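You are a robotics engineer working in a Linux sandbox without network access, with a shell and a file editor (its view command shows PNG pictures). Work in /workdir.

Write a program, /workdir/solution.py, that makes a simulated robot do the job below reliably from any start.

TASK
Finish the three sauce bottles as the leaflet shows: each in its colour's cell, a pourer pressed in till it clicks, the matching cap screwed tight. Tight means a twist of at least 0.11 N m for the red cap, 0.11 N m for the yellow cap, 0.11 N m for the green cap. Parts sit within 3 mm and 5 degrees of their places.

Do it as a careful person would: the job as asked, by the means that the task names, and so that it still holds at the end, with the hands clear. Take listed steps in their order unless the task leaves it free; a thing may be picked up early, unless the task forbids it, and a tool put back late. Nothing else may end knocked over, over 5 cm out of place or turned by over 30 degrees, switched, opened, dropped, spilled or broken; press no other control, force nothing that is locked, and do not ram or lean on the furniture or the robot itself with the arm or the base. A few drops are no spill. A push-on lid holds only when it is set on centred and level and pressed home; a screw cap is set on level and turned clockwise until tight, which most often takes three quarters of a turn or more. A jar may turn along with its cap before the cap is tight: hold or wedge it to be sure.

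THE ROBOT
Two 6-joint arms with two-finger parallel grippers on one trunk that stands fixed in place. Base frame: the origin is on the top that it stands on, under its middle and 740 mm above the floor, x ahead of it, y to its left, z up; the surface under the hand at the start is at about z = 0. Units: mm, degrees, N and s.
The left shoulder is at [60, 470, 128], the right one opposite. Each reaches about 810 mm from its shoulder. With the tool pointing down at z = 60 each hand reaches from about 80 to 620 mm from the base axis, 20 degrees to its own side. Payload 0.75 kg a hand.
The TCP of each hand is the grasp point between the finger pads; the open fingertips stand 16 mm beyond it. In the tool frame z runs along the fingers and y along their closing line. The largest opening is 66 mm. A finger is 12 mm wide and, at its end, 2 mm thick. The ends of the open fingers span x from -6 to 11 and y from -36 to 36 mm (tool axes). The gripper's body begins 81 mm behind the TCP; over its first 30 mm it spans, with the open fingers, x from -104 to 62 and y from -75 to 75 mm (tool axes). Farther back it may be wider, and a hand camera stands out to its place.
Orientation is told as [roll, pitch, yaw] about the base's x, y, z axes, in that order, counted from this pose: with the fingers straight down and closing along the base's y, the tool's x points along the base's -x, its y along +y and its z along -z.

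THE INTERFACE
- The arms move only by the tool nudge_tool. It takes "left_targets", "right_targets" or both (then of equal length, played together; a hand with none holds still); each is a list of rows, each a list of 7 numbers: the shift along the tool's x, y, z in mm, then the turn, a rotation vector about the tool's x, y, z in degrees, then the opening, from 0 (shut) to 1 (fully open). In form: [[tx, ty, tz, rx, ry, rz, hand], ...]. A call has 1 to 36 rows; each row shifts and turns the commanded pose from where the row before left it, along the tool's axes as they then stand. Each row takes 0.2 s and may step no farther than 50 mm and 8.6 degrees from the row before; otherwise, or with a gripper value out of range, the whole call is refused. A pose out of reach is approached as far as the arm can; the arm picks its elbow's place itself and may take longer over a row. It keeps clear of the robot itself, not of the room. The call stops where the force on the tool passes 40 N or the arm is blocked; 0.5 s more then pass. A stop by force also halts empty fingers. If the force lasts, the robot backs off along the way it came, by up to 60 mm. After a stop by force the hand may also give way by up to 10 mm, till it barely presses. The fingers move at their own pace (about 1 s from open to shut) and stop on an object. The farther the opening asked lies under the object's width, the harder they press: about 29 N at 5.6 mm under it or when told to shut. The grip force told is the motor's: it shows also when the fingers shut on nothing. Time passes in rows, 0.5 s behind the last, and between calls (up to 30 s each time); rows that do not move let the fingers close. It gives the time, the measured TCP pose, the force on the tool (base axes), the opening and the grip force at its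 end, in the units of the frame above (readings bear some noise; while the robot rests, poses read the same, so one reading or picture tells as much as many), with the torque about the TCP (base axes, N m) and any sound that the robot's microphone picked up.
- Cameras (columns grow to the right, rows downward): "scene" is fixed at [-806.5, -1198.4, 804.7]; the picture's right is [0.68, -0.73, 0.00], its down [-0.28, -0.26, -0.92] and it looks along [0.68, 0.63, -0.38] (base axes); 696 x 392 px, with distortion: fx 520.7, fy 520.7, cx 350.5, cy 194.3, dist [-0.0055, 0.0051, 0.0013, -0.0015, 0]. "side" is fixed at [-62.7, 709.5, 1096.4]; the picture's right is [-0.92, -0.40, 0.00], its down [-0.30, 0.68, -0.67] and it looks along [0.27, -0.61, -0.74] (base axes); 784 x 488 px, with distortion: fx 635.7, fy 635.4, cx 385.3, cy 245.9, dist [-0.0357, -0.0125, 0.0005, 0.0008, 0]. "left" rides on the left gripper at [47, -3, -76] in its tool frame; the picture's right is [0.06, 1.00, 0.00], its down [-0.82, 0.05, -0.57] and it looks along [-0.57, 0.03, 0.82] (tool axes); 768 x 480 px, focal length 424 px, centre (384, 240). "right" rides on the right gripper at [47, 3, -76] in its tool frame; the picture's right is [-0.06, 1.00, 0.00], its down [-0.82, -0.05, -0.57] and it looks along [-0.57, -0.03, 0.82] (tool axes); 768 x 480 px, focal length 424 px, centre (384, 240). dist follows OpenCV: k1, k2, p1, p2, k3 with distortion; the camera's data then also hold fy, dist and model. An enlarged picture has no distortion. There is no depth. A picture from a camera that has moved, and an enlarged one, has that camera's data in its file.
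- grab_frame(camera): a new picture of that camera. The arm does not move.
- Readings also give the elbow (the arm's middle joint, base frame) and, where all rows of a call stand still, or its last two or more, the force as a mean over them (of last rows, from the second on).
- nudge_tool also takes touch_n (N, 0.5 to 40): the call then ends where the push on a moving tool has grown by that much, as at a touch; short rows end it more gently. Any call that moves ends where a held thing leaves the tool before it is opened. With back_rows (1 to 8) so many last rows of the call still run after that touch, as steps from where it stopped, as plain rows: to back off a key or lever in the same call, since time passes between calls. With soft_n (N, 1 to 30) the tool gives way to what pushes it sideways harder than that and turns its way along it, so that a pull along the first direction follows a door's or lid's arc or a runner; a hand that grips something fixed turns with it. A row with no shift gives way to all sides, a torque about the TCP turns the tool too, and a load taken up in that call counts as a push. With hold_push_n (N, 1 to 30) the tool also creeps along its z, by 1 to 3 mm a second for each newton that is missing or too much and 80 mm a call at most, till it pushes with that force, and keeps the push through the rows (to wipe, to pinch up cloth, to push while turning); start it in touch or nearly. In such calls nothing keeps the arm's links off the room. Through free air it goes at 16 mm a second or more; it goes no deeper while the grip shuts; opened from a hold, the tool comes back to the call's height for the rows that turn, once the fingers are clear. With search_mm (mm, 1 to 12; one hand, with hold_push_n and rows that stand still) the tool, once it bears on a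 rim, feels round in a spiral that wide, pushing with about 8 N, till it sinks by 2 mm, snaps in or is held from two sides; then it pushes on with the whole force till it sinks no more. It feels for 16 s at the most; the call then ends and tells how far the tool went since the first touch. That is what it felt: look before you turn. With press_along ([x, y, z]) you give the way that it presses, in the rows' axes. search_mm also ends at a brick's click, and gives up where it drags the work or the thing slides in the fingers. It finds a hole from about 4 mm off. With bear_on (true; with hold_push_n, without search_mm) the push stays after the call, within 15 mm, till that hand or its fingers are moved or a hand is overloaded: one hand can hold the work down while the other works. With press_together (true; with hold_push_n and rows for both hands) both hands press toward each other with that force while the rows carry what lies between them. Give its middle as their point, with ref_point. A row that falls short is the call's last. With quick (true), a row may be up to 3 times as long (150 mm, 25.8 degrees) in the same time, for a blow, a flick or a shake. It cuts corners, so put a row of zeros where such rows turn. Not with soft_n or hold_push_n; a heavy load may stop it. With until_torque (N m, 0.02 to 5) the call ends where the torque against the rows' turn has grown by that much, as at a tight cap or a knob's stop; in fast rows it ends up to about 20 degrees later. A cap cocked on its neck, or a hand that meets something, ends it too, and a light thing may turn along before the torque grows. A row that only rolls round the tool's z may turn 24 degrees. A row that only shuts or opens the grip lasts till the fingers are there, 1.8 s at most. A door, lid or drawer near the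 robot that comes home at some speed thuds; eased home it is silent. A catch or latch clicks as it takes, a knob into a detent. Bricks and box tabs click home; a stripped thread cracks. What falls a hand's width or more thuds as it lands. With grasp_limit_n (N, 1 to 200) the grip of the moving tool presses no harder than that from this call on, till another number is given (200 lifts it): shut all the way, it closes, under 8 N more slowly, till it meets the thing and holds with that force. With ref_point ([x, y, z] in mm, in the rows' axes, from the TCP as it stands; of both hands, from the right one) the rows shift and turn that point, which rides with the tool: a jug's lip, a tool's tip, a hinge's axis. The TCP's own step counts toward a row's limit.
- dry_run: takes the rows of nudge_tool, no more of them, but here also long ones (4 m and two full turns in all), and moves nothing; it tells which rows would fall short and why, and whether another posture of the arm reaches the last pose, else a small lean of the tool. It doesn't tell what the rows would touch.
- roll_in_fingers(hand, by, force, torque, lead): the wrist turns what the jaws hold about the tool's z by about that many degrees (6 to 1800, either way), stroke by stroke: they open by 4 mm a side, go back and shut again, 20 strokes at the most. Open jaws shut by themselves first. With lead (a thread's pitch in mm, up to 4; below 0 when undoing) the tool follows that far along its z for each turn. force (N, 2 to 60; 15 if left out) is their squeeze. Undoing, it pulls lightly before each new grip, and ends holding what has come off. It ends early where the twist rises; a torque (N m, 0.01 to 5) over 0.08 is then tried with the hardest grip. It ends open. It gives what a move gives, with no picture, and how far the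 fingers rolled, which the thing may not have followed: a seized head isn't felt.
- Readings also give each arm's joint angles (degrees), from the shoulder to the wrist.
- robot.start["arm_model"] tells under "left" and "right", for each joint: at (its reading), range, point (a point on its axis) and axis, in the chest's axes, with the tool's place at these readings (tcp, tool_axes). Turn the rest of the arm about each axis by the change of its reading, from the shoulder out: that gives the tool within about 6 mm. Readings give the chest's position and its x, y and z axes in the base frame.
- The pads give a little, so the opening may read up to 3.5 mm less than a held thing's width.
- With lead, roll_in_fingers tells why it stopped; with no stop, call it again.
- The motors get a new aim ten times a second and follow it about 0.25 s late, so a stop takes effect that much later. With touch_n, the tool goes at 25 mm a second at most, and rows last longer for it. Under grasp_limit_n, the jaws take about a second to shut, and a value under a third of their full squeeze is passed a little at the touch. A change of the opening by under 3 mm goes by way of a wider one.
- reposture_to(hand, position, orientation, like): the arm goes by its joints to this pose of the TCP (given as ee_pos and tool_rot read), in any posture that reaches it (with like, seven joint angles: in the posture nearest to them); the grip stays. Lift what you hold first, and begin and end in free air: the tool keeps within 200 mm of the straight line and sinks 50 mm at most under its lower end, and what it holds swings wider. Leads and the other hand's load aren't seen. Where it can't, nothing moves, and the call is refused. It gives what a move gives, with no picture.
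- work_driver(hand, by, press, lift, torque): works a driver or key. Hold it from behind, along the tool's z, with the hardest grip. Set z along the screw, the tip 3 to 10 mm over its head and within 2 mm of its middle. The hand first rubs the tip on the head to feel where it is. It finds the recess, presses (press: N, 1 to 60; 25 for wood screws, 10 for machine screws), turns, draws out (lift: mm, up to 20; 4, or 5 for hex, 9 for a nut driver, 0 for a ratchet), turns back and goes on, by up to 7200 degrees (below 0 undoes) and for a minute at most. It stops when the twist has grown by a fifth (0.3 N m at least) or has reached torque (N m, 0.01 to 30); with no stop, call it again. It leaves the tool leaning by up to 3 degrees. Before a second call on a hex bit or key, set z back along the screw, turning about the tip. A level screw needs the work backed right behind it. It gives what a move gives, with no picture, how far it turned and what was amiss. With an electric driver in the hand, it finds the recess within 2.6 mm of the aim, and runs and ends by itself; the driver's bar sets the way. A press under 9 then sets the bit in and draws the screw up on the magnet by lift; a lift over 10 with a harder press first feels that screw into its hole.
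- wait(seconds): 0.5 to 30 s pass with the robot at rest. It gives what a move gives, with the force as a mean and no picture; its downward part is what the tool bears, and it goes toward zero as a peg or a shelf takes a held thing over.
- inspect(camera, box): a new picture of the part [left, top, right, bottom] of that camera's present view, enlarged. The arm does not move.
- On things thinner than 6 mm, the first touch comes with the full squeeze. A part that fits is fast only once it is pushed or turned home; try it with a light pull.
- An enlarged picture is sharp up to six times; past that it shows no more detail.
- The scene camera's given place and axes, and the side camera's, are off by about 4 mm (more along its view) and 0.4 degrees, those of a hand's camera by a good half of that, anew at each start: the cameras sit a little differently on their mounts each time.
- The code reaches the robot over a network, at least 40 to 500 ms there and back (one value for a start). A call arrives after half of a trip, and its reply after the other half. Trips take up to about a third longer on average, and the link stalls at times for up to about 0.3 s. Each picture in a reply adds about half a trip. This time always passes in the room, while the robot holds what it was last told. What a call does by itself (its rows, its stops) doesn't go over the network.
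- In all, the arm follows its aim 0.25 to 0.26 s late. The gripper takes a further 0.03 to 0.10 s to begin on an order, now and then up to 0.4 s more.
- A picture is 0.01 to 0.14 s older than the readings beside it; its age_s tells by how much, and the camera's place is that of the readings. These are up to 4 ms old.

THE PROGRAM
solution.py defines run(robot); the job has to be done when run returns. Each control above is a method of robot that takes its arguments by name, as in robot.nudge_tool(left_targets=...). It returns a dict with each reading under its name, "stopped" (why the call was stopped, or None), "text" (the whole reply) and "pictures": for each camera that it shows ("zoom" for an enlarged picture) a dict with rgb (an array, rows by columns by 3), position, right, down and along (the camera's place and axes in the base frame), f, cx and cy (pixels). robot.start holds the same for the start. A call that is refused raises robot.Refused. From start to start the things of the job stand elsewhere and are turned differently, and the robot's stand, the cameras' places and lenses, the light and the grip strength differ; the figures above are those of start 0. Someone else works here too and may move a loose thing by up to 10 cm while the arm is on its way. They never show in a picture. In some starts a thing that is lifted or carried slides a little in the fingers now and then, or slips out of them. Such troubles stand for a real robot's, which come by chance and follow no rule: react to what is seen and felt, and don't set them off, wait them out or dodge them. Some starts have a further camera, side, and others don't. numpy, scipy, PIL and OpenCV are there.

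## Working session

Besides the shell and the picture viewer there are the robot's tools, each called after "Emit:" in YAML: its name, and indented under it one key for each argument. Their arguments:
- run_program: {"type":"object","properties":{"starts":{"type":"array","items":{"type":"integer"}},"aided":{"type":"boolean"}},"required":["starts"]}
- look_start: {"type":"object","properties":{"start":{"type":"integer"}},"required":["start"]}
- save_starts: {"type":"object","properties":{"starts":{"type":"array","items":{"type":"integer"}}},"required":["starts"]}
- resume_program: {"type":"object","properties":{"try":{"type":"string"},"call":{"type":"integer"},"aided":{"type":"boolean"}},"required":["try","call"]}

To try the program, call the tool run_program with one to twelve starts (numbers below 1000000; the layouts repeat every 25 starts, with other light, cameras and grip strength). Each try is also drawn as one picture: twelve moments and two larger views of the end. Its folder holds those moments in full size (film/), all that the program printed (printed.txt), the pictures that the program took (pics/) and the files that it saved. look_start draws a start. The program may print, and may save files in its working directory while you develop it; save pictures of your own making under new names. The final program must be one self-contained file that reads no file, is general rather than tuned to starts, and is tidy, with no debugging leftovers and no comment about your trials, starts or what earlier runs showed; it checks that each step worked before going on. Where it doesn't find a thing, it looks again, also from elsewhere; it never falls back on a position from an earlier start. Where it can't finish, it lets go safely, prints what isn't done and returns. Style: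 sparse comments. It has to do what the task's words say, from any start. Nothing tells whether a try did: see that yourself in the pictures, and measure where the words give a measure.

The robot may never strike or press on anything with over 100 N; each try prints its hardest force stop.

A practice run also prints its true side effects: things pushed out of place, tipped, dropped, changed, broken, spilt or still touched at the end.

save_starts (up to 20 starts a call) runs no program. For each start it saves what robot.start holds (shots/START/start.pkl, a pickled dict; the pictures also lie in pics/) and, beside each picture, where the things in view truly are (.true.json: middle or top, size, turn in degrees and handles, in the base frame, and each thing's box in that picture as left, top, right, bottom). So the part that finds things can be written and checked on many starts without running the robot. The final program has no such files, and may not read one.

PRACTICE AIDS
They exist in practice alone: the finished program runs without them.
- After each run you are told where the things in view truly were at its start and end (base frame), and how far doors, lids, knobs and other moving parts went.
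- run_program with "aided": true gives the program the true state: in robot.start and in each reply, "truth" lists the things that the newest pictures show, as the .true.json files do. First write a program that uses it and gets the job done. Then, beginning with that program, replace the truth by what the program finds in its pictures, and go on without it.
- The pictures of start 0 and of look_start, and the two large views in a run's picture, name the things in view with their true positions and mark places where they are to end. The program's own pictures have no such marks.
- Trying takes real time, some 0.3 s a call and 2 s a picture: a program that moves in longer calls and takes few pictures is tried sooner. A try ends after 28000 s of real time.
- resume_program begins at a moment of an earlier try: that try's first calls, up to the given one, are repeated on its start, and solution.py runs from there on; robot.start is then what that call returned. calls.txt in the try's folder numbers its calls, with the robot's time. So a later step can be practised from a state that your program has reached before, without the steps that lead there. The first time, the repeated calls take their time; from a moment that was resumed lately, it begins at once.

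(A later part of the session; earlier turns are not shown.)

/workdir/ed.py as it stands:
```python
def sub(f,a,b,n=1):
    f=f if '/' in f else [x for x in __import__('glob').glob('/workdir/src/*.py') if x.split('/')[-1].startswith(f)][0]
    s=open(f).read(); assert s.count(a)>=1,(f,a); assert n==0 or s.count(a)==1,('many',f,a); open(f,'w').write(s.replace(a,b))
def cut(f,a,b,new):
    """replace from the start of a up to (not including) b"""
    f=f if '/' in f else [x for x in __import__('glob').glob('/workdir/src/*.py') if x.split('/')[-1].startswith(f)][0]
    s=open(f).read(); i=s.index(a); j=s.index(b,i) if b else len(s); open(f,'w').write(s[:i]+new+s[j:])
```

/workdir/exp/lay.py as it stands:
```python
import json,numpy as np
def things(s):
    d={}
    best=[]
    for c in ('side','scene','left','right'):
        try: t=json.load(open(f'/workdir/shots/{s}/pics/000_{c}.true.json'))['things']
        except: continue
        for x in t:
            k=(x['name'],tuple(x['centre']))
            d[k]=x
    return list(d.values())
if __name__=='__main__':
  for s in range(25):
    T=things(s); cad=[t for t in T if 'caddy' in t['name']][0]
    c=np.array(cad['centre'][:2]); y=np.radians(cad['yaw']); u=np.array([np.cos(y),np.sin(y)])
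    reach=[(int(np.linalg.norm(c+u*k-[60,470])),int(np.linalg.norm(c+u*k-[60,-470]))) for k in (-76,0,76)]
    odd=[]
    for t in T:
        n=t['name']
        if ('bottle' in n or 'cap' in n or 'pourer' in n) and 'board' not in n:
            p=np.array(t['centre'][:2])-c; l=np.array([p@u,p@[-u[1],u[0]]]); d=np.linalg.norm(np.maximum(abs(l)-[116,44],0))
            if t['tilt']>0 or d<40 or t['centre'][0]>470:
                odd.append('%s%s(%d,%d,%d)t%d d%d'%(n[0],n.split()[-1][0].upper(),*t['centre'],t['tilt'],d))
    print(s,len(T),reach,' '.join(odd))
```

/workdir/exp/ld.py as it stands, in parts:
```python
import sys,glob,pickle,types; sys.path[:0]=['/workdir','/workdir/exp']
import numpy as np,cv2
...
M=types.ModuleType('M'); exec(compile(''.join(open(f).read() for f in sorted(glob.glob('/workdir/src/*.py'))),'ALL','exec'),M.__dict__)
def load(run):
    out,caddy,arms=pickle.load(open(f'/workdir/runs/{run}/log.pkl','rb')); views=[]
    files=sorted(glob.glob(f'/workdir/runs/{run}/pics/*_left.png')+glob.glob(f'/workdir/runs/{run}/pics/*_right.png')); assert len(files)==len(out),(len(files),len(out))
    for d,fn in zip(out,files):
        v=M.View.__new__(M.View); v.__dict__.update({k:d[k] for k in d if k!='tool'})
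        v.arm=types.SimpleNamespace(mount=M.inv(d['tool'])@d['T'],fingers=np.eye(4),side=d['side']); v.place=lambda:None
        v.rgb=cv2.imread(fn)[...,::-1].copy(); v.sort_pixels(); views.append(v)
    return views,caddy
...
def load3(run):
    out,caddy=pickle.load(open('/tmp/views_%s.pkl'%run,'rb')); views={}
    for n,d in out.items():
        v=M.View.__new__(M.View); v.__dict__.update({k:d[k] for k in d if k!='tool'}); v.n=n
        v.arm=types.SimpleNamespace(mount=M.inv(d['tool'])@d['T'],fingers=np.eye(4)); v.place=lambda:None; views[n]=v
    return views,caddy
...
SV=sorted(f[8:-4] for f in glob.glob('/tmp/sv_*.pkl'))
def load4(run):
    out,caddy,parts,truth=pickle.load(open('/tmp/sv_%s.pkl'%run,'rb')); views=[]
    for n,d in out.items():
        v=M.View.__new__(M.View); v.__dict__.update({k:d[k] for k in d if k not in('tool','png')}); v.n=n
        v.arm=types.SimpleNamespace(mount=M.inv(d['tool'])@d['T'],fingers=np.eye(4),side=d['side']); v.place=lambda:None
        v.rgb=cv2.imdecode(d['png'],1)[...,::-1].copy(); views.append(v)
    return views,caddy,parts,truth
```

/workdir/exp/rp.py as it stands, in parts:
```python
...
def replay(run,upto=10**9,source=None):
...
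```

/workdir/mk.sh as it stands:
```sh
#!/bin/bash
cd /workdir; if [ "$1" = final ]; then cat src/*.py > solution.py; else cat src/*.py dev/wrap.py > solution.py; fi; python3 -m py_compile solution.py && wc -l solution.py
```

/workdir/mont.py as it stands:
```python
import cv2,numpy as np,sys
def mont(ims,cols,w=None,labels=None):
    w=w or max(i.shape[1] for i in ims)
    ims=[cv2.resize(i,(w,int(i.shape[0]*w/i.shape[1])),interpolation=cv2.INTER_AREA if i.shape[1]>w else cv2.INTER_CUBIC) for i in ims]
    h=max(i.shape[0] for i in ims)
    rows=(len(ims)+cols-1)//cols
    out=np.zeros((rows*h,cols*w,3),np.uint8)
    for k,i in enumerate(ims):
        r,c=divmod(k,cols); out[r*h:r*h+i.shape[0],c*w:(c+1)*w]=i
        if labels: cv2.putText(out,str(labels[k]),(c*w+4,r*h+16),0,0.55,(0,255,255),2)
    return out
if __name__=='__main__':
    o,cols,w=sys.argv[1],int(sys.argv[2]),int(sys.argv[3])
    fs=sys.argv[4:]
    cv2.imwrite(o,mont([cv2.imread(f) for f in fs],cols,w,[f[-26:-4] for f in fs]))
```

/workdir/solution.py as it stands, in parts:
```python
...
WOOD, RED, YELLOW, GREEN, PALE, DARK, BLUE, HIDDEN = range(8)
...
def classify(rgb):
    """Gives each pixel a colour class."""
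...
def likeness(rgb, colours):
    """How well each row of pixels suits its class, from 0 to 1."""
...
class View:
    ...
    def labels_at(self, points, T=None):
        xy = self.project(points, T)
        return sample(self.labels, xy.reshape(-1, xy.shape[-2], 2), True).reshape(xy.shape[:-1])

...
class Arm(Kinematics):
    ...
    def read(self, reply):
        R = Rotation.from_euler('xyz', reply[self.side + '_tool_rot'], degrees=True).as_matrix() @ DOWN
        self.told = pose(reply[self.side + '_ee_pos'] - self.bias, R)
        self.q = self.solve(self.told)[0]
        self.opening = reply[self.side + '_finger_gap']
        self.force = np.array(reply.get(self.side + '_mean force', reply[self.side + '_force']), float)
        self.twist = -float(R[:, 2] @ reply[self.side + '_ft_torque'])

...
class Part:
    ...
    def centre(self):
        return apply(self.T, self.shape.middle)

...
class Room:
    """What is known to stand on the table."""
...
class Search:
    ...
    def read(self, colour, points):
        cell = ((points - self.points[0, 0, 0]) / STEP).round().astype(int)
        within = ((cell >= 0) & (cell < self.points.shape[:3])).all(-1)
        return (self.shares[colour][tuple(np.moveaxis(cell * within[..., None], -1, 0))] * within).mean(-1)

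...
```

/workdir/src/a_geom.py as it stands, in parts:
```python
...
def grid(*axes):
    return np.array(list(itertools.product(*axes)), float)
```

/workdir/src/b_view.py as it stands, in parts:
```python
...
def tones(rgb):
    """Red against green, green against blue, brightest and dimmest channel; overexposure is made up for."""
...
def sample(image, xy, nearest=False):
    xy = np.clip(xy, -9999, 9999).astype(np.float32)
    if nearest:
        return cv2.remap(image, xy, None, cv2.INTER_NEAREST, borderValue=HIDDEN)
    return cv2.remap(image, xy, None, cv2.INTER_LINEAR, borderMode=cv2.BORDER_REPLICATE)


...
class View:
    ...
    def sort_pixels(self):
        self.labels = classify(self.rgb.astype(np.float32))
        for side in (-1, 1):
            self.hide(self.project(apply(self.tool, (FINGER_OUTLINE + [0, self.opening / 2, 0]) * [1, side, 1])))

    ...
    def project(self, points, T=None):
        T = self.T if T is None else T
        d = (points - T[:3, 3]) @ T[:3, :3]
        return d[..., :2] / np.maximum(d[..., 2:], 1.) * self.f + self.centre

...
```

```bash
cd /workdir; ls -la /tmp/sv_*.pkl /tmp/views_* 2>/dev/null | awk '{print $5,$9}' | tr '\n' ' '; echo; cat exp/fs.py; ls runs/022_start4 | head -5; ls -d runs/*/pics | tr '\n' ' '
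```

```text
12825661 /tmp/sv_012_start10.pkl 13736878 /tmp/sv_012_start17.pkl 12323494 /tmp/sv_012_start20.pkl 12123471 /tmp/sv_013_start1.pkl 12336746 /tmp/sv_013_start14.pkl 13182189 /tmp/sv_013_start4.pkl 12648113 /tmp/sv_013_start9.pkl 13278091 /tmp/sv_014_start0.pkl 11898314 /tmp/sv_014_start12.pkl 12814766 /tmp/sv_014_start13.pkl 13303218 /tmp/sv_014_start16.pkl 12911392 /tmp/sv_014_start2.pkl 11744112 /tmp/sv_014_start3.pkl 12851171 /tmp/sv_014_start5.pkl 13471009 /tmp/sv_014_start7.pkl 13582197 /tmp/sv_015_start11.pkl 14171501 /tmp/sv_015_start15.pkl 12866150 /tmp/sv_015_start16.pkl 13176238 /tmp/sv_015_start18.pkl 15027991 /tmp/sv_015_start19.pkl 13729227 /tmp/sv_015_start21.pkl 13482055 /tmp/sv_015_start22.pkl 13231934 /tmp/sv_015_start23.pkl 13027120 /tmp/sv_015_start24.pkl 11905571 /tmp/sv_015_start6.pkl 12611902 /tmp/sv_015_start8.pkl 
"""search on all stored surveys"""
from ld import *
def survey(run):
    views,caddy,parts,truth=load4(run)
    for v in views: v.sort_pixels()
    views=[v for v in views if v.n<=int([l.split()[0] for l in open(f'/workdir/runs/{run}/out.txt') if '> calibrate' in l][0])]
    room=M.Room(); room.caddy=caddy; M.map_table(room,views); S=M.Search(room,views,M.TABLE_LOW,M.TABLE_HIGH)
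    tc=[t for t in truth if 'caddy' in t['name']][0]; off=caddy[:3,3]-tc['centre']; off[2]=0; s=''
    best0=M.best_fit; last={}
    def bf(vs,part,g,r):
        f=best0(vs,part,g,r)
        if f: last[id(f['T'])]=f
        return f
    M.best_fit=bf
    for part in room.parts:
        part.loose=S.find(part)
        if part.loose is None: s+=' NONE'; continue
        name={'bottle':M.COLOURS[part.cell]+' sauce bottle','cap':M.COLOURS[part.cell]+' cap','pourer':'white pourer'}[part.shape.name]
        t=min([t for t in truth if t['name']==name],key=lambda t:M.norm(part.centre-off-t['centre']))
        e=M.norm(part.centre-off-t['centre']); s+=' %2.0f'%(100*last[id(part.loose)]['share'])+('!%d'%e if e>12 else '')
        if part.shape is M.BOTTLE:
            vs=S.views_of(part.centre); sc=[]
            for c in(1,2,3): sc.append(M.skin_scores(vs,types.SimpleNamespace(colour=c,room=room),part.T[None])[0])
            s+='(%.2f/%.2f)'%(sc[part.cell-1],max(sc[:part.cell-1]+sc[part.cell:]))
    M.best_fit=best0
    return '%-5s'%run[2:].replace('_start','s')+s
if __name__=='__main__':
    import multiprocessing as mp
    with mp.Pool(2) as p:
        for s in p.imap(survey,[r for r in SV if r!='014_start16']): print(s,flush=True)
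calls.txt
film.png
out.txt
printed.txt
replies.pkl
runs/024_start104/pics 
```

```bash
cd /workdir; sed -n 150,271p src/b_view.py; sed -n 118,204p src/e_parts.py
```

```text
        crossing = (eye - caddy[:3, 3] + d * (CADDY_TOP - eye[2]) / np.minimum(d[..., 2:], -1)) @ caddy[:3, :2]
        return (points[..., 2] < CADDY_TOP + 1) & (abs(crossing) < CADDY_HALF + 2).all(-1)


def find_fingers(views):
    """Where the fingers stand in the frame that the camera is taken to ride in."""
    view, camera = views[0], views[0].arm.mount
    grey = np.log(np.mean([v.rgb.mean(2) for v in views], 0).astype(np.float32) + 20)
    lines, edges = [(0, 1, .2, .8, (0, -1, 0)), (7, 6, .02, .3, (1, 0, 0)), (1, 2, .03, .2, (0, -1, 0))], []
    for side, (i, j, t0, t1, away) in itertools.product((-1, 1), lines):
        a, b = (FINGER_OUTLINE[[i, j]] + [0, FULL_OPEN / 2, 0]) * [1, side, 1]
        edges += [(a + t * (b - a), unit(b - a), np.multiply(away, [1, side, 1])) for t in np.linspace(t0, t1, 12)]
    points, along, out = np.moveaxis(edges, 1, 0)
    shifts = grid(*[np.arange(-14, 14.1)] * 3)
    inside, outside = [sample(grey, view.project(points + out * d + shifts[:, None], camera)) for d in (-1, 1)]
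    shift = shifts[np.minimum(outside - inside, .5).mean(1).argmax()]
    for reach in (10, 6, 4, 3):
        P = points + shift
        xy, normals = view.normals(P, along, out, camera)
        steps = np.arange(-reach, reach + .1, .25)
        line = sample(grey, xy[:, None] + normals[:, None] * steps[:, None])
        off = steps[ndimage.gaussian_filter1d(line, 3, 1, order=1).argmax(1)]
        A, x = view.slopes(P, normals, P, camera)[:, :3], np.zeros(3)
        for _ in range(8):
            w = 1 / (1 + ((off - A @ x) / (.4 * reach)) ** 2)
            x = np.linalg.solve(A.T @ (A * w[:, None]) + np.eye(3), A.T @ (w * off))
        shift = shift + x
    return pose(shift)


# ---------------------------------------------------------------- the caddy

CELL_X = {RED: -76., YELLOW: 0., GREEN: 76.}
CADDY_HALF, CADDY_TOP, MARK_Z, MARK_Y = np.array([116., 44.]), 46., 46.6, 34.5


def rectangle_edges(centre, half, counts):
    points, normals = [], []
    for k, sign in itertools.product((0, 1), (-1, 1)):
        for t in np.linspace(-1, 1, counts[1 - k] + 2)[1:-1]:
            p, n = np.array(centre, float), np.zeros(3)
            p[k] += sign * half[k]
            p[1 - k] += t * half[1 - k]
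            n[k] = sign
            points.append(p)
            normals.append(n)
    return np.array(points), np.array(normals)


def caddy_edges():
    parts = [(*rectangle_edges((x, y, MARK_Z), (18, 5.5), (9, 3)), colour)
             for colour, x in CELL_X.items() for y in (-MARK_Y, MARK_Y)]
    parts.append((*rectangle_edges((0, 0, CADDY_TOP), CADDY_HALF, (24, 12)), PALE))
    return (np.concatenate([p[0] for p in parts]), np.concatenate([p[1] for p in parts]),
            np.concatenate([np.full(len(p[0]), p[2]) for p in parts]))


EDGE_AT, EDGE_OUT, EDGE_CLASS = caddy_edges()
CADDY_SPOTS = EDGE_AT - 3 * EDGE_OUT


def fit_caddy(view, camera, reaches):
    """Refines the camera's pose in the caddy's frame on the edges of the marks and of the top."""
    mark = EDGE_CLASS != PALE
    start, bias, origin = camera, np.zeros(2), np.array([0, 0, CADDY_TOP])
    weak = np.diag(1 / np.array([40., 40, 40, 10, 10, 10, .3, .4]) ** 2)
    for reach in reaches:
        xy, normals = view.normals(EDGE_AT, np.cross(UP, EDGE_OUT), EDGE_OUT, camera)
        ok, off = view.edges(xy, normals, 1 << EDGE_CLASS, np.where(mark, 1 << PALE, 1 << WOOD), reach)
        ok &= mark | (((camera[:3, 3] - EDGE_AT) * EDGE_OUT).sum(1) < 0)
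        if (ok & mark).sum() < 12:
            return None
        A = np.c_[view.slopes(EDGE_AT, normals, origin, camera), mark, ~mark][ok]
        drift = np.r_[gap(pose(origin), inv(camera @ inv(start)) @ pose(origin)), bias]
        y = off[ok] - A[:, 6:] @ bias
        x = np.zeros(8)
        for _ in range(6):
            w = 1 / (1 + ((y - A @ x) / (.2 * reach)) ** 2) / .7 ** 2
            H = A.T @ (A * w[:, None])
            x = np.linalg.solve(H + weak, A.T @ (w * y) - weak @ drift)
        camera = inv(moved(pose(origin), x) @ pose(-origin)) @ camera
        bias = bias + x[6:]
    info = H[:6, :6] - H[:6, 6:] @ np.linalg.solve(H[6:, 6:] + weak[6:, 6:], H[6:, :6])
    good = abs(y - A @ x) < 1
    rows = np.bincount(EDGE_AT[ok][good & mark[ok], 1] > 0, minlength=2)
    return dict(camera=camera, info=info, count=good.sum(), fair=rows.sum() >= 24 and good.mean() > .7,
                whole=rows.sum() >= 60 and rows.min() >= 16 and good.mean() > .8)


def spot_caddy(view):
    """Looks for the caddy anywhere in a picture; gives the fit, or None."""
    blobs = []
    for colour in COLOURS:
        n, _, stats, centres = cv2.connectedComponentsWithStats((view.labels == colour).astype(np.uint8))
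        for k in range(1, n):
            p = view.on_level(centres[k], MARK_Z)[0]
            d = p - view.T[:3, 3]
            area = stats[k, 4] * (d @ view.T[:3, 2]) ** 3 / view.f ** 2 / abs(d[2])
            if 150 < area < 750 and norm(d) < 600:
                blobs.append((colour, p))
    guesses = []
    for (c1, p1), (c2, p2) in itertools.combinations(blobs, 2):
        for y1, y2 in itertools.product((-MARK_Y, MARK_Y), repeat=2):
            a, b = np.array([CELL_X[c1], y1, MARK_Z]), np.array([CELL_X[c2], y2, MARK_Z])
            scale = norm(p2 - p1) / max(norm(b - a), 1)
            if not .8 < scale < 1.25:
                continue
            R = rz(heading(p2 - p1) - heading(b - a))
            camera = inv(pose(p1 - R @ a, R)) @ view.T
            camera[:3, 3] = a + (camera[:3, 3] - a) / scale
            hits = view.labels_at(CADDY_SPOTS, camera) == EDGE_CLASS
            guesses.append((hits[EDGE_CLASS != PALE].sum() + .3 * hits[EDGE_CLASS == PALE].sum(), camera))
    best = None
    for _, camera in sorted(guesses, key=lambda g: -g[0])[:4]:
        fit = fit_caddy(view, camera, (16, 12, 8, 4, 2, 2))
        if fit and fit['whole'] and (not best or fit['count'] > best['count']):
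            T = view.T @ inv(fit['camera'])
            if angle(T[:3, 2], UP) < 12 and abs(fit['camera'][2, 3] - view.T[2, 3]) < 35:
                best = fit
    return best


        if ((P - view.T[:3, 3]) @ view.T[:3, 2]).min() < 15:
            return None
        xy = view.project(P)
        k = cv2.convexHull(xy.astype(np.float32), returnPoints=False)[:, 0]
        k = np.append(k, k[0])
        sides = xy[k[1:]] - xy[k[:-1]]
        lengths = np.hypot(*sides.T) + 1e-9
        normals = sides[:, ::-1] * [1, -1] / lengths[:, None]
        marks = np.append(0, np.cumsum(lengths))
        n = int(min(max(marks[-1] / 5, 14), 70))
        at = (np.arange(n) + .5) * marks[-1] / n
        i = np.searchsorted(marks, at) - 1
        P = P[k[i]] + ((at - marks[i]) / lengths[i])[:, None] * (P[k[i + 1]] - P[k[i]])
        hulls.append((normals, (normals * xy[k[:-1]]).sum(1)))
        found.append((P, view.project(P), normals[i], np.full(n, colour if own is None else own)))
    for j, (P, xy, normals, colours) in enumerate(found):
        free = np.ones(len(P), bool)
        for i, (n, c) in enumerate(hulls):
            if i != j:
                free &= ((xy + 2 * normals) @ n.T - c).max(1) > 0
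        found[j] = P[free], xy[free], normals[free], colours[free]
    if shape is BOTTLE:
        found += label_edges(view, T)
    return [np.concatenate(column) for column in zip(*found)]


def fit_part(views, part, T, spread, reaches, plain=0., play=.7, swell=.3):
    """Refines a part's pose on its edges.

    spread tells how far the pose may be off (mm and degrees, along the last three columns' axes if it is a matrix);
    all views but the last may be off by play, and all edges by swell (pixels).
    The share tells how many of the edges were found in their places.
    """
    middle, n = pose(part.shape.middle), len(views)
    start = T = T @ middle
    weak = np.diag(np.r_[np.zeros(6), 1 / swell ** 2, np.full(2 * n - 2, 1 / play ** 2), 400, 400])
    weak[:6, :6] = np.diag(1 / np.square(spread)) if np.ndim(spread) == 1 else np.linalg.inv(spread @ spread.T)
    extra = np.zeros(2 * n + 1)
    for reach in reaches:
        rows, shown = [], np.zeros(n)
        for k, view in enumerate(views):
            edge = outline(view, part.shape, part.colour, T @ inv(middle))
            if edge is None:
                continue
            P, xy, normals, colours = edge
            scale = view.f / norm(T[:3, 3] - view.T[:3, 3])
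            pixels = int(min(max(reach * scale, 2), 30))
            A = np.zeros((len(P), 2 * n + 10))
            A[:, :6], A[:, 6], A[:, 7 + 2 * k:9 + 2 * k] = view.slopes(P, normals, T[:3, 3]), 1, normals * scale
            xy = xy + normals * (A[:, 6:-3] @ extra)[:, None]
            ok, A[:, -3] = view.borders(xy, normals, colours, pixels, plain)
            A[:, -2:] = max(.25 * pixels, .6), k
            clear = (sample(view.labels, xy + normals * [[[4]], [[-4]]], True) != HIDDEN).all(0)
            clear &= ~view.behind(part.room.caddy, P)
            shown[k] = clear.sum()
            rows.append(A[ok & clear])
        if sum(map(len, rows)) < 10:
            return None
        A = np.concatenate(rows)
        A, (y, width, owner), x = A[:, :-3], A[:, -3:].T, np.zeros(2 * n + 7)
        drift = np.r_[gap(start, T), extra]
        for _ in range(5):
            w = 1 / (1 + ((y - A @ x) / width) ** 2) / (1 + width)
            H = A.T @ (A * w[:, None]) + weak
            x = np.linalg.solve(H, A.T @ (w * y) - weak @ drift)
        T, extra = moved(T, x), extra + x[6:]
    counts = np.bincount(owner.astype(int), np.exp(-((y - A @ x) / 1.2) ** 2), n)
    return dict(T=T @ inv(middle), share=counts.sum() / (shown.sum() + 10), last=counts[-1] / (shown[-1] + 5))


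# On a bottle's rim and round the hole in a pourer: radii of bright circles, of dark ones, and the least contrast.
CIRCLES = {BOTTLE: ((8.8, 9.5, 10.2), (7.7, 11.4), .08), POURER: ((2.1, 2.9), (.5, 1), .3)}


def find_top(views, shape, T, heights=(0,)):
    """Shifts an upright part's pose till the circles on its top show best; the share tells how far round they do."""
    *circles, least = CIRCLES[shape]
    images, best = [np.log(view.rgb.min(2) + np.float32(25)) for view in views], np.zeros(3)
    for spots in (grid(*[np.arange(-4, 4.1, .5)] * 2, heights), grid(*[np.arange(-.6, .61, .15)] * 2, [0])):
        spots = spots + best
        bright, dark = [np.mean([[sample(image, view.project(apply(T, spots[:, None] + ring(r, shape.height, 24))))
                                  for view, image in zip(views, images)] for r in radii], 0) for radii in circles]
        k = np.tanh((bright - dark) / .8).mean((0, 2)).argmax()
        best = spots[k]
    return dict(T=T @ pose(best), share=float(np.median((bright[:, k] - dark[:, k] > least).mean(1))))
```

```bash
cd /workdir; cat > exp/wc.py <<'E'
from ld import *
G=M.grid(np.arange(120,521,10.),np.arange(-520,521,10.),[0])
def tint(v):
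    xy=v.project(G)[None]; u,w,top,_=M.tones(M.sample(cv2.blur(v.rgb,(5,5)),xy).astype(np.float32))
    ok=(M.sample(v.labels,xy,True)!=M.HIDDEN)&(abs(u+w-1)<.5)&(abs(u-w)<.25)&(top>70)&(top<235)
    return np.r_[np.median(u[ok]),np.median(w[ok]),ok.sum()] if ok.sum()>100 else np.full(3,np.nan)
for run in SV[::2]:
    views,*_=load4(run)
    for v in views: v.sort_pixels()
    for side in('left','right'):
        t=np.array([tint(v) for v in views if v.arm.side==side]); s=t[:,:2].sum(1)
        print(run,side[0],'first9 %.2f %.2f'%tuple(np.nanmedian(t[:9,:2],0)),'all %.2f'%np.nanmedian(s),' '.join('%+3.0f'%(100*x) for x in s-np.nanmedian(s[:9])),'n',int(np.nanmin(t[:,2])))
E
cd exp; OMP_NUM_THREADS=1 python3 wc.py; (OMP_NUM_THREADS=1 timeout 560 python3 fs.py > /tmp/fs_base.txt 2>&1 &) 
```

```text
012_start10 l first9 0.39 0.49 all 0.90  +4 -17  +0  +4  -7  +6  +4  -9 -13  +6  +3  +3 -14  -0  +2 n 578
012_start10 r first9 0.43 0.51 all 0.94  +0  +1 -16  -3  +6  +5  +1 -12 -12  +7  -2 -11  -1 n 658
012_start20 l first9 0.41 0.47 all 0.90  +0 -16  -6  +3  +7  +7  +5  -9 -10  +5  +6  +3  -4  +7 n 775
012_start20 r first9 0.46 0.50 all 0.96  -1 -18  +0  +0  -5  +3  +2  +0 -17  -9  +2  -3 -18 n 642
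013_start14 l first9 0.38 0.48 all 0.86  +0 -10 -19 -16  +1  +1  +1  -4  +2  -1  -1  +0  -5 n 687
013_start14 r first9 0.48 0.51 all 0.98  +1 -20  +0  -2  +2  +3  +2 -18  -2  -1  -2  +0  -3 n 555
013_start9 l first9 0.45 0.53 all 1.00  -0  +1 -16  -8  +0  +1  +2 -13  +2  +4  +5  +5  +4 n 691
013_start9 r first9 0.41 0.52 all 0.93  -2 -22  +1  -5  +1  +3  +1 -17  +0  +0  -0  -2 -20  -5  +0 n 466
014_start12 l first9 0.42 0.46 all 0.92  +0 -16  -4  -1  +1  +5  +4  -6  +4  +6  +7  +5  +8 n 453
014_start12 r first9 0.47 0.50 all 0.97  +2 -13  +2  +0  +3  +5  -2  -1  -1  +2  -6  +2  +4 n 603
014_start16 l first9 0.45 0.52 all 0.97  +0 -23  +0  -2  -0  +2  +1 -11  +1  -0  +1  -7 -19 n 471
014_start16 r first9 0.45 0.50 all 0.96  +2 -25  -0  -3  +4  -3  +4  +0  +1 -12  +2  +2  +3  +1  -5  -3 n 473
014_start3 l first9 0.42 0.48 all 0.89  +2 -22  -1  +2  -6  +4  +2 -15  +0  -1  -9  -1  +1 n 465
014_start3 r first9 0.43 0.47 all 0.90  +3  -2 -19  -9  +0  +1  +2 -12  +2  +2  +1  -2 -12 n 656
014_start7 l first9 0.47 0.51 all 1.00  +4 -21  -2  +2 -12  +5  +2  -3  +0  -2  +5  +2  +2  -1  +3 n 501
014_start7 r first9 0.48 0.49 all 0.95  +2 -22  -2  -4  +1  +1  +1  -3  +0  -3  -6 -21 -17 n 723
015_start15 l first9 0.46 0.48 all 0.93  +1 -22  -1  +0  +1  +3  +1  -3  -2  -2  -1  +1  +1  +2  -0  -0 n 457
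015_start15 r first9 0.49 0.48 all 0.96  -0 -16  +3  -2  +5 -11  +2  +0  +0  -6  -7 -15  +3 n 448
015_start18 l first9 0.38 0.49 all 0.86  +2 -23  -4  -0  +0  +3  +1  -0  +0  +0  -6  -0  -2 n 570
015_start18 r first9 0.39 0.44 all 0.84  +1  -1 -21  -6  +1  +1  +0 -15  +0  +3  -7  +4  +2  +3 n 613
015_start21 l first9 0.50 0.53 all 1.03  -0 -22  -5  +0 -11  +3  +1  +0  +0  -2  +0  +3  +3  -3 -16  +1 n 565
015_start21 r first9 0.44 0.48 all 0.93  +3  +0 -19  -6  -2  +2  +1 -12  +2  +4  -1  +2  -2 n 629
015_start23 l first9 0.41 0.48 all 0.90  -2  +0 -16  +1  -6  +3  +1  -6  +0  +4  +2  +2  -7 n 681
015_start23 r first9 0.46 0.47 all 0.93  +1 -20  +0  +2  -0  +5  +3  -1  -1  -4  -0  +1  +3  +3 n 597
015_start6 l first9 0.41 0.49 all 0.90  -0 -21  +0  -7  +1  +2  +0 -13  +1  -1  -7  +0  +2 n 704
015_start6 r first9 0.42 0.49 all 0.93  +0  +1 -20  -9  -0  +2  +3 -16  +1  +3  -8  +4  +2 n 477
```

```bash
cd /workdir; sleep 200; cat /tmp/fs_base.txt | cut -c1-120; for f in runs/01[6-9]*/out.txt runs/02[0-2]*/out.txt; do awk -v f=$f '/> finish/{exit} /> find /{a++} /< find /{b++} END{if(a!=b||a!=9)print f,a,b}' $f; done
```

```text
2s10  84 77 83 60(0.17/0.00) 69(0.53/0.00) 74(0.72/0.00) 68 67 72
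2s17  82 80 85 56(0.11/0.00) 68(0.39/0.00) 65(0.64/0.00) 72 71 71
2s20  88 89 86 70(0.52/0.00) 69(0.70/0.00) 70(0.39/0.00) 72 75 74
3s1   88 78 85 72(0.73/0.00) 69(0.74/0.00) 71(0.48/0.00) 70 71 63
3s14  89 88 89 71(0.78/0.00) 75(0.84/0.00) 75(0.69/0.00) 64 64 59
3s4   87 84 89 64(0.62/0.00) 63(0.27/0.00) 71(0.29/0.00) 67 71 72
3s9   88 85 80 74(0.44/0.00) 76(0.37/0.00) 68(0.75/0.00) 70 60 67
4s0   87 85 82 66(0.24/0.00) 72(0.65/0.00) 76(0.52/0.00) 77 74 62
4s12  89 88 87 72(0.35/0.00) 72(0.44/0.00) 71(0.23/0.00) 81 73 46
4s13  85 83 85 69(0.28/0.00) 73(0.62/0.00) 71(0.25/0.00) 74 68 68
4s2   87 87 87 65(0.13/0.00) 62(0.38/0.00) 70(0.35/0.00) 71 61 63
4s3   86 86 86 67(0.58/0.00) 75(0.75/0.00) 73(0.61/0.00) 66 55 52
4s5   87 86 87 59(0.13/0.00) 70(0.74/0.00) 75(0.76/0.00) 65 71 64
4s7   82 83 82 72(0.65/0.00) 64(0.48/0.00) 81(0.76/0.00) 70 69 66
5s11  85 81 86 66(0.50/0.00) 72(0.70/0.00) 63(0.51/0.00) 72 70 66
5s15  74 77 75 68(0.46/0.00) 67(0.41/0.00) 73(0.23/0.00) 73 64 67
5s16  88 86 85 63(0.28/0.00) 71(0.65/0.00) 69(0.42/0.00) 78 64 63
5s18  86 87 84 65(0.68/0.00) 70(0.68/0.00) 74(0.70/0.00) 70 69 57
5s19  86 84 84 63(0.49/0.00) 74(0.61/0.00) 67(0.70/0.00) 69 72 67
5s21  78 86 86 62(0.43/0.00) 71(0.59/0.00) 66(0.41/0.00) 71 66 66
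5s22  85 82 88 63(0.17/0.00) 69(0.57/0.00) 70(0.63/0.00) 73 71 70
5s23  84 82 90 70(0.76/0.00) 71(0.47/0.00) 74(0.71/0.00) 60 68 67
5s24  76 83 86 65(0.20/0.00) 61(0.18/0.00) 75(0.75/0.00) 68 69 72
5s6   88 84 84 74(0.75/0.00) 68(0.68/0.00) 73(0.59/0.00) 72 71 66
5s8   85 85 83 60(0.72/0.00) 76(0.65/0.00) 76(0.79/0.00) 68 69 58
runs/018_start62/out.txt 9 8
runs/020_start65/out.txt 9 8
runs/020_start71/out.txt 9 8
runs/020_start75/out.txt 9 8
runs/021_start62/out.txt 9 8
```

```bash
cd /workdir; for r in 018_start62 020_start65 020_start71 020_start75 021_start62; do echo $r; grep -E '< find |> survey|not found|> find_again' runs/$r/out.txt | cut -c1-80 | sed 's/  */ /g' | awk '/survey|again|not found/{print;next} {n++; if(n>6 && n<=9 || n>9) print}' | head -14; done
```

```text
018_start62
 0 0 > survey
 61 107 < find T[ 454.3 -389. 9. ] z[95. -4. 30.] 
 61 107 < find T[ 193.2 -339.1 1.4] z[ 6. 12. 99.] 
 278 570 > find_again gpourer
 278 570 > survey
 316 644 < find T[ 252.2 -399. 10.2] z[ -1. 0. 100.] 
 316 644 < find T[ 420.3 -459. 0.8] z[ -0. -1. 100.] 
 316 644 < find T[ 247.6 -240.8 0.9] z[ -2. 0. 100.] 
 316 644 < find T[161.6 -39.8 0.9] z[ -2. -5. 100.] 
020_start65
 0 0 > survey
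 61 113 < find T[ 399.6 -389.5 10.9] z[ 1. 1. 100.] 
 61 113 < find T[275.2 -87.6 1.1] z[ -0. -8. 100.] 
 462 1009 > find_again ycap
 462 1009 > survey
 500 1088 < find T[ 213.9 -347.5 1. ] z[ 0. 1. 100.] 
020_start71
 0 0 > survey
 55 122 < find T[ 393.9 -372.7 1. ] z[ 0. 5. 100.] 
 55 122 < find T[ 362.3 -268.2 10.7] z[ -0. 6. 100.] 
 304 695 > find_again gpourer
 304 695 > survey
 342 772 < find T[ 209.3 -232.7 0.7] z[ 0. 0. 100.] 
 342 772 < find T[ 445.3 -416. 0.7] z[ -0. -0. 100.] 
 342 772 < find T[ 180.2 -171.1 0.6] z[ -2. -0. 100.] 
 342 772 < find T[ 246.4 -108.9 0.9] z[ -4. -11. 99.] 
020_start75
 0 0 > survey
 59 130 < find T[ 171.9 -242.8 0.5] z[ -1. 3. 100.] 
 59 130 < find T[397.4 -37.7 1. ] z[ -4. -0. 100.] 
 391 974 > find_again rcap
 401 1002 < find T[ 68.2 -52.8 1. ] z[ -0. 0. 100.] 
 571 1453 > find_again gcap
 571 1453 > survey
 609 1535 < find T[ 311.6 -201. 5.7] z[-5. 37. 93.] 
021_start62
 0 0 > survey
 61 110 < find T[ 193.6 -338.9 1.7] z[ 5. 9. 100.] 
 61 110 < find T[ 453.6 -388. 11.6] z[ 98. -12. 14.] 
 253 550 > find_again ypourer
 261 566 < find T[ 513.5 -391. 14.9] z[ 93. -5. -35.] 
 339 779 > find_again gpourer
 339 779 > survey
 377 854 < find T[ 252.2 -398.8 10.2] z[ -0. -0. 100.] 
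 377 854 < find T[ 420.1 -459.4 0.3] z[ 0. 0. 100.] 
 377 854 < find T[ 247.5 -240.8 0.6] z[ -3. 1. 100.] 
 377 854 < find T[160.8 -40.7 0.7] z[ 4. 1. 100.] 
```

```bash
cd /workdir; python3 - <<'E'
import sys; sys.path.insert(0,'/workdir')
from ed import sub
sub('b','''def tones(rgb):
    """Red against green, green against blue, brightest and dimmest channel; overexposure is made up for."""
    r, g, b = np.moveaxis(rgb, -1, 0)
    g = g + 45 * np.clip((g - 247) / 7, 0, 1)
    r = r + np.maximum(1.25 * g - r, 0) * np.clip((r - 247) / 7, 0, 1)
''','''def tones(rgb, cast):
    """Red against green, green against blue, brightest and dimmest channel; cast and overexposure are made up for."""
    r, g, b = np.moveaxis(rgb, -1, 0)
    burnt = np.clip((r - 247) / 7, 0, 1)
    r, g, b = r / cast[0], g + 45 * np.clip((g - 247) / 7, 0, 1), b * cast[1]
    r = r + np.maximum(1.25 * g - r, 0) * burnt
''')
sub('b','def classify(rgb):','def classify(rgb, cast):')
sub('b','tones(cv2.GaussianBlur(rgb, (0, 0), .8))','tones(cv2.GaussianBlur(rgb, (0, 0), .8), cast)')
sub('b','def likeness(rgb, colours):','def likeness(rgb, cast, colours):')
sub('b','u, v, top, low = tones(rgb)','u, v, top, low = tones(rgb, cast)')
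sub('b','classify(self.rgb.astype(np.float32))','classify(self.rgb.astype(np.float32), self.arm.cast)')
sub('b','likeness(line, colours)','likeness(line, self.arm.cast, colours)')
sub('b','''def find_fingers(views):''','''NO_CAST, TABLE_HUE = (1., 1.), np.array([.46, .5])


def find_cast(views):
    """How many times more red, and less blue, than it should a camera shows the table's wood."""
    spots, hues = grid(range(120, 521, 10), range(-520, 521, 10), [0]), []
    for view in views:
        pixels = sample(cv2.blur(view.rgb, (5, 5)), view.project(spots)[None])[0].astype(np.float32)
        u, v, top, _ = tones(pixels, NO_CAST)
        wood = (view.labels_at(spots) != HIDDEN) & (abs(u + v - 1) < .5) & (abs(u - v) < .25) & (abs(top - 150) < 85)
        if wood.sum() > 100:
            hues.append((np.median(u[wood]), np.median(v[wood])))
    return np.exp(np.median(hues, 0) - TABLE_HUE).tolist() if hues else NO_CAST


def find_fingers(views):''')
sub('d','''        self.held, self.hold, self.width = None, None, 0
''','''        self.held, self.hold, self.width, self.cast = None, None, 0, NO_CAST
''')
sub('i','''                arm.fingers = find_fingers(own)
''','''                arm.fingers, arm.cast = find_fingers(own), find_cast(own)
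                for view in own:
                    view.sort_pixels()
''')
E
sed -i "s/fingers=np.eye(4),side=d\['side'\])/fingers=np.eye(4),side=d['side'],cast=(1.,1.))/; s/fingers=np.eye(4)); v.place/fingers=np.eye(4),cast=(1.,1.)); v.place/" exp/ld.py
python3 - <<'E'
p='/workdir/exp/fs.py'; s=open(p).read()
s=s.replace("    room=M.Room();","""    casts=''
    for side,k in(('left',float(sys.argv[1])),('right',float(sys.argv[2]))):
        own=[v for v in views if v.arm.side==side]
        for v in own: v.rgb=np.where(v.rgb>=253,v.rgb,np.clip(v.rgb*np.exp([k,0,-k]),0,255)).astype(np.uint8)
        c=M.find_cast(own) if len(sys.argv)<4 else (1.,1.); casts+=' %+.2f %+.2f'%tuple(np.log(c))
        for v in own: v.arm.cast=c; v.sort_pixels()
    room=M.Room();""").replace("+s\n","+s+' |'+casts\n")
open(p,'w').write(s)
E
./mk.sh; OMP_NUM_THREADS=1 python3 - <<'E'
import sys; sys.path.insert(0,'/workdir/exp')
from rp import *
M,job,views=replay('024_start104',source='/workdir/solution.py')
print([a.cast for a in job.arms]); print([(str(p),None if p.T is None else p.centre.round()) for p in job.room.parts])
E
grep '< find' -B1 /tmp/rp/out.txt | tail -8 | cut -c1-100; cd exp;  OMP_NUM_THREADS=1 timeout 500 python3 fs.py 0 0 | sed 's/([^)]*)//g'
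```

```text
2221 solution.py
missing: []
55 calls
[[0.9412890397871041, 0.956736749702335], [0.8632938946745433, 0.8815382459824677]]
[('cap of the red cell', array([ 379., -326.,   18.])), ('cap of the yellow cell', array([ 236., -288.,   19.])), ('cap of the green cell', array([ 512., -195.,   18.])), ('bottle of the red cell', array([347., 139.,  57.])), ('bottle of the yellow cell', array([250., 338.,  66.])), ('bottle of the green cell', array([158., 240.,  56.])), ('pourer of the red cell', array([426., 113.,  13.])), ('pourer of the yellow cell', array([440.,  19.,  13.])), ('pourer of the green cell', array([ 280., -144.,   24.]))]
  55   103 > find gbottle
  55   103 < find T[158.  239.5   0.2] z[  0.   0. 100.] 
  55   103 > find rpourer
  55   103 < find T[440.4  19.2   1.4] z[ -5.  -2. 100.] 
  55   103 > find ypourer
  55   103 < find T[ 280.6 -144.2   12. ] z[ -5.   2. 100.] 
  55   103 > find gpourer
  55   103 < find T[426.  110.8   1.7] z[ 1. 17. 98.] 
2s10  83 77 83 67 66 71 68 68 72 | -0.07 -0.01 -0.03 +0.01
2s17  81 82 85 58 67 65 74 74 71 | -0.02 -0.00 -0.04 -0.02
2s20  88 89 86 70 66 68 72 74 73 | -0.05 -0.03 +0.00 +0.00
3s1   87 78 83 72 68 72 70 72 67 | +0.00 +0.00 -0.05 -0.01
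3s14  88 88 89 71 75 72 65 61 59 | -0.08 -0.02 +0.02 +0.01
3s4   87 83 89 67 60 62 69 67 71 | -0.07 -0.03 +0.00 +0.00
3s9   88 84 81 74 75 67 70 60 67 | -0.01 +0.03 -0.05 +0.02
4s0   86 85 82 66 71 75 78 72 62 | +0.02 +0.03 +0.01 +0.05
4s12  89 88 87 67 70 65 80 73 NONE | -0.04 -0.04 +0.01 -0.00
4s13  85 83 85 69 72 71 74 69 68 | +0.00 +0.01 -0.02 +0.01
4s2   87 86 87 60 61 69 68 70 63 | -0.02 -0.02 -0.02 +0.08
4s3   86 87 86 68 74 73 70 61 61 | -0.04 -0.02 -0.03 -0.03
4s5   87 86 88 62 70 71 68 71 69 | +0.01 +0.02 -0.05 -0.04
4s7   83 83 81 72 66 81 69 69 67 | +0.01 +0.01 +0.02 -0.01
5s11  86 82 86 67 71 61 72 70 67 | -0.06 -0.00 -0.01 +0.01
5s15  75 79 75 67 68 74 73 64 68 | -0.00 -0.02 +0.03 -0.02
5s16  88 86 84 64 71 68 77 63 64 | -0.01 +0.01 -0.01 +0.00
5s18  87 87 84 69 69 71 72 65 67 | -0.08 -0.01 -0.07 -0.06
5s19  86 84 85 67 73 66 68 72 65 | -0.05 -0.01 -0.01 +0.02
5s21  78 86 85 61 71 68 75 69 66 | +0.04 +0.03 -0.02 -0.02
5s22  83 82 88 64 69 69 71 71 70 | -0.03 -0.01 -0.02 -0.03
5s23  83 82 90 70 69 73 70 65 58 | -0.05 -0.02 -0.00 -0.03
5s24  76 84 87 65 58 75 67 71 73 | -0.01 +0.01 -0.05 -0.00
5s6   88 82 84 76 68 73 72 65 72 | -0.05 -0.01 -0.04 -0.01
5s8   85 85 84 65 75 75 67 60 67 | -0.09 -0.07 -0.03 -0.01
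```

```bash
cd /workdir/exp; for a in "-.14 -.14" ".14 .14"; do echo "cast $a"; OMP_NUM_THREADS=1 timeout 280 python3 fs.py $a | sed 's/([^)]*)//g' > /tmp/o.txt; wc -l < /tmp/o.txt; grep -E 'NONE|!' /tmp/o.txt; head -3 /tmp/o.txt; done
```

```text
cast -.14 -.14
25
2s10  84 77 82 67 64 70 68 67 72 | -0.20 -0.09 -0.16 -0.10
2s17  81 81 85 60 67 65 72 71 71 | -0.17 -0.11 -0.16 -0.12
2s20  87 89 85 71 67 69 74 71 73 | -0.17 -0.12 -0.13 -0.11
cast .14 .14
25
4s12  88 87 86 63 70 61 81 73 NONE | +0.10 +0.08 +0.13 +0.11
2s10  84 77 82 65 67 72 68 69 72 | +0.08 +0.13 +0.11 +0.14
2s17  82 81 85 52 68 63 74 75 72 | +0.13 +0.12 +0.11 +0.10
2s20  88 88 85 68 67 65 75 71 72 | +0.09 +0.09 +0.14 +0.13
```

```bash
cd /workdir/exp; for a in "-.14 -.14 raw" ".14 .14 raw"; do echo "cast $a"; OMP_NUM_THREADS=1 timeout 280 python3 fs.py $a | sed 's/([^)]*)//g' > /tmp/o.txt; wc -l < /tmp/o.txt; grep -cE 'NONE|!' /tmp/o.txt; done
```

```text
cast -.14 -.14 raw
25
24
cast .14 .14 raw
25
4
```

Emit:
save_starts:
  starts: [219,220,221,222,223,224,225,226,227,228,229,230,231,232,233,234,235,236,237,238]

```text
shots/219: start.pkl, pics/000_scene.true.json, pics/000_right.true.json, pics/000_left.true.json, pics/000_side.true.json
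shots/220: start.pkl, pics/000_scene.true.json, pics/000_right.true.json, pics/000_left.true.json, pics/000_side.true.json
shots/221: start.pkl, pics/000_scene.true.json, pics/000_right.true.json, pics/000_left.true.json, pics/000_side.true.json
shots/222: start.pkl, pics/000_scene.true.json, pics/000_right.true.json, pics/000_left.true.json, pics/000_side.true.json
shots/223: start.pkl, pics/000_scene.true.json, pics/000_right.true.json, pics/000_left.true.json, pics/000_side.true.json
shots/224: start.pkl, pics/000_scene.true.json, pics/000_right.true.json, pics/000_left.true.json, pics/000_side.true.json
shots/225: start.pkl, pics/000_scene.true.json, pics/000_right.true.json, pics/000_left.true.json, pics/000_side.true.json
shots/226: start.pkl, pics/000_scene.true.json, pics/000_right.true.json, pics/000_left.true.json, pics/000_side.true.json
shots/227: start.pkl, pics/000_scene.true.json, pics/000_right.true.json, pics/000_left.true.json, pics/000_side.true.json
shots/228: start.pkl, pics/000_scene.true.json, pics/000_right.true.json, pics/000_left.true.json, pics/000_side.true.json
shots/229: start.pkl, pics/000_scene.true.json, pics/000_right.true.json, pics/000_left.true.json, pics/000_side.true.json
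shots/230: start.pkl, pics/000_scene.true.json, pics/000_right.true.json, pics/000_left.true.json, pics/000_side.true.json
shots/231: start.pkl, pics/000_scene.true.json, pics/000_right.true.json, pics/000_left.true.json, pics/000_side.true.json
shots/232: start.pkl, pics/000_scene.true.json, pics/000_right.true.json, pics/000_left.true.json, pics/000_side.true.json
shots/233: start.pkl, pics/000_scene.true.json, pics/000_right.true.json, pics/000_left.true.json, pics/000_side.true.json
shots/234: start.pkl, pics/000_scene.true.json, pics/000_right.true.json, pics/000_left.true.json, pics/000_side.true.json
shots/235: start.pkl, pics/000_scene.true.json, pics/000_right.true.json, pics/000_left.true.json, pics/000_side.true.json
shots/236: start.pkl, pics/000_scene.true.json, pics/000_right.true.json, pics/000_left.true.json, pics/000_side.true.json
shots/237: start.pkl, pics/000_scene.true.json, pics/000_right.true.json, pics/000_left.true.json, pics/000_side.true.json
shots/238: start.pkl, pics/000_scene.true.json, pics/000_right.true.json, pics/000_left.true.json, pics/000_side.true.json
```

Emit:
save_starts:
  starts: [239,240,241,242,243,244,245,246,247,248,249,250,251,252,253,254,255,256,257,258]

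```text
shots/239: start.pkl, pics/000_scene.true.json, pics/000_right.true.json, pics/000_left.true.json, pics/000_side.true.json
shots/240: start.pkl, pics/000_scene.true.json, pics/000_right.true.json, pics/000_left.true.json, pics/000_side.true.json
shots/241: start.pkl, pics/000_scene.true.json, pics/000_right.true.json, pics/000_left.true.json, pics/000_side.true.json
shots/242: start.pkl, pics/000_scene.true.json, pics/000_right.true.json, pics/000_left.true.json, pics/000_side.true.json
shots/243: start.pkl, pics/000_scene.true.json, pics/000_right.true.json, pics/000_left.true.json, pics/000_side.true.json
shots/244: start.pkl, pics/000_scene.true.json, pics/000_right.true.json, pics/000_left.true.json, pics/000_side.true.json
shots/245: start.pkl, pics/000_scene.true.json, pics/000_right.true.json, pics/000_left.true.json, pics/000_side.true.json
shots/246: start.pkl, pics/000_scene.true.json, pics/000_right.true.json, pics/000_left.true.json, pics/000_side.true.json
shots/247: start.pkl, pics/000_scene.true.json, pics/000_right.true.json, pics/000_left.true.json, pics/000_side.true.json
shots/248: start.pkl, pics/000_scene.true.json, pics/000_right.true.json, pics/000_left.true.json, pics/000_side.true.json
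shots/249: start.pkl, pics/000_scene.true.json, pics/000_right.true.json, pics/000_left.true.json, pics/000_side.true.json
shots/250: start.pkl, pics/000_scene.true.json, pics/000_right.true.json, pics/000_left.true.json, pics/000_side.true.json
shots/251: start.pkl, pics/000_scene.true.json, pics/000_right.true.json, pics/000_left.true.json, pics/000_side.true.json
shots/252: start.pkl, pics/000_scene.true.json, pics/000_right.true.json, pics/000_left.true.json, pics/000_side.true.json
shots/253: start.pkl, pics/000_scene.true.json, pics/000_right.true.json, pics/000_left.true.json, pics/000_side.true.json
shots/254: start.pkl, pics/000_scene.true.json, pics/000_right.true.json, pics/000_left.true.json, pics/000_side.true.json
shots/255: start.pkl, pics/000_scene.true.json, pics/000_right.true.json, pics/000_left.true.json, pics/000_side.true.json
shots/256: start.pkl, pics/000_scene.true.json, pics/000_right.true.json, pics/000_left.true.json, pics/000_side.true.json
shots/257: start.pkl, pics/000_scene.true.json, pics/000_right.true.json, pics/000_left.true.json, pics/000_side.true.json
shots/258: start.pkl, pics/000_scene.true.json, pics/000_right.true.json, pics/000_left.true.json, pics/000_side.true.json
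```

Emit:
save_starts:
  starts: [259,260,261,262,263,264,265,266,267,268,269,270,271,272,273,274,275,276,277,278]

```text
shots/259: start.pkl, pics/000_scene.true.json, pics/000_right.true.json, pics/000_left.true.json, pics/000_side.true.json
shots/260: start.pkl, pics/000_scene.true.json, pics/000_right.true.json, pics/000_left.true.json, pics/000_side.true.json
shots/261: start.pkl, pics/000_scene.true.json, pics/000_right.true.json, pics/000_left.true.json, pics/000_side.true.json
shots/262: start.pkl, pics/000_scene.true.json, pics/000_right.true.json, pics/000_left.true.json, pics/000_side.true.json
shots/263: start.pkl, pics/000_scene.true.json, pics/000_right.true.json, pics/000_left.true.json, pics/000_side.true.json
shots/264: start.pkl, pics/000_scene.true.json, pics/000_right.true.json, pics/000_left.true.json, pics/000_side.true.json
shots/265: start.pkl, pics/000_scene.true.json, pics/000_right.true.json, pics/000_left.true.json, pics/000_side.true.json
shots/266: start.pkl, pics/000_scene.true.json, pics/000_right.true.json, pics/000_left.true.json, pics/000_side.true.json
shots/267: start.pkl, pics/000_scene.true.json, pics/000_right.true.json, pics/000_left.true.json, pics/000_side.true.json
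shots/268: start.pkl, pics/000_scene.true.json, pics/000_right.true.json, pics/000_left.true.json, pics/000_side.true.json
shots/269: start.pkl, pics/000_scene.true.json, pics/000_right.true.json, pics/000_left.true.json, pics/000_side.true.json
shots/270: start.pkl, pics/000_scene.true.json, pics/000_right.true.json, pics/000_left.true.json, pics/000_side.true.json
shots/271: start.pkl, pics/000_scene.true.json, pics/000_right.true.json, pics/000_left.true.json, pics/000_side.true.json
shots/272: start.pkl, pics/000_scene.true.json, pics/000_right.true.json, pics/000_left.true.json, pics/000_side.true.json
shots/273: start.pkl, pics/000_scene.true.json, pics/000_right.true.json, pics/000_left.true.json, pics/000_side.true.json
shots/274: start.pkl, pics/000_scene.true.json, pics/000_right.true.json, pics/000_left.true.json, pics/000_side.true.json
shots/275: start.pkl, pics/000_scene.true.json, pics/000_right.true.json, pics/000_left.true.json, pics/000_side.true.json
shots/276: start.pkl, pics/000_scene.true.json, pics/000_right.true.json, pics/000_left.true.json, pics/000_side.true.json
shots/277: start.pkl, pics/000_scene.true.json, pics/000_right.true.json, pics/000_left.true.json, pics/000_side.true.json
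shots/278: start.pkl, pics/000_scene.true.json, pics/000_right.true.json, pics/000_left.true.json, pics/000_side.true.json
```

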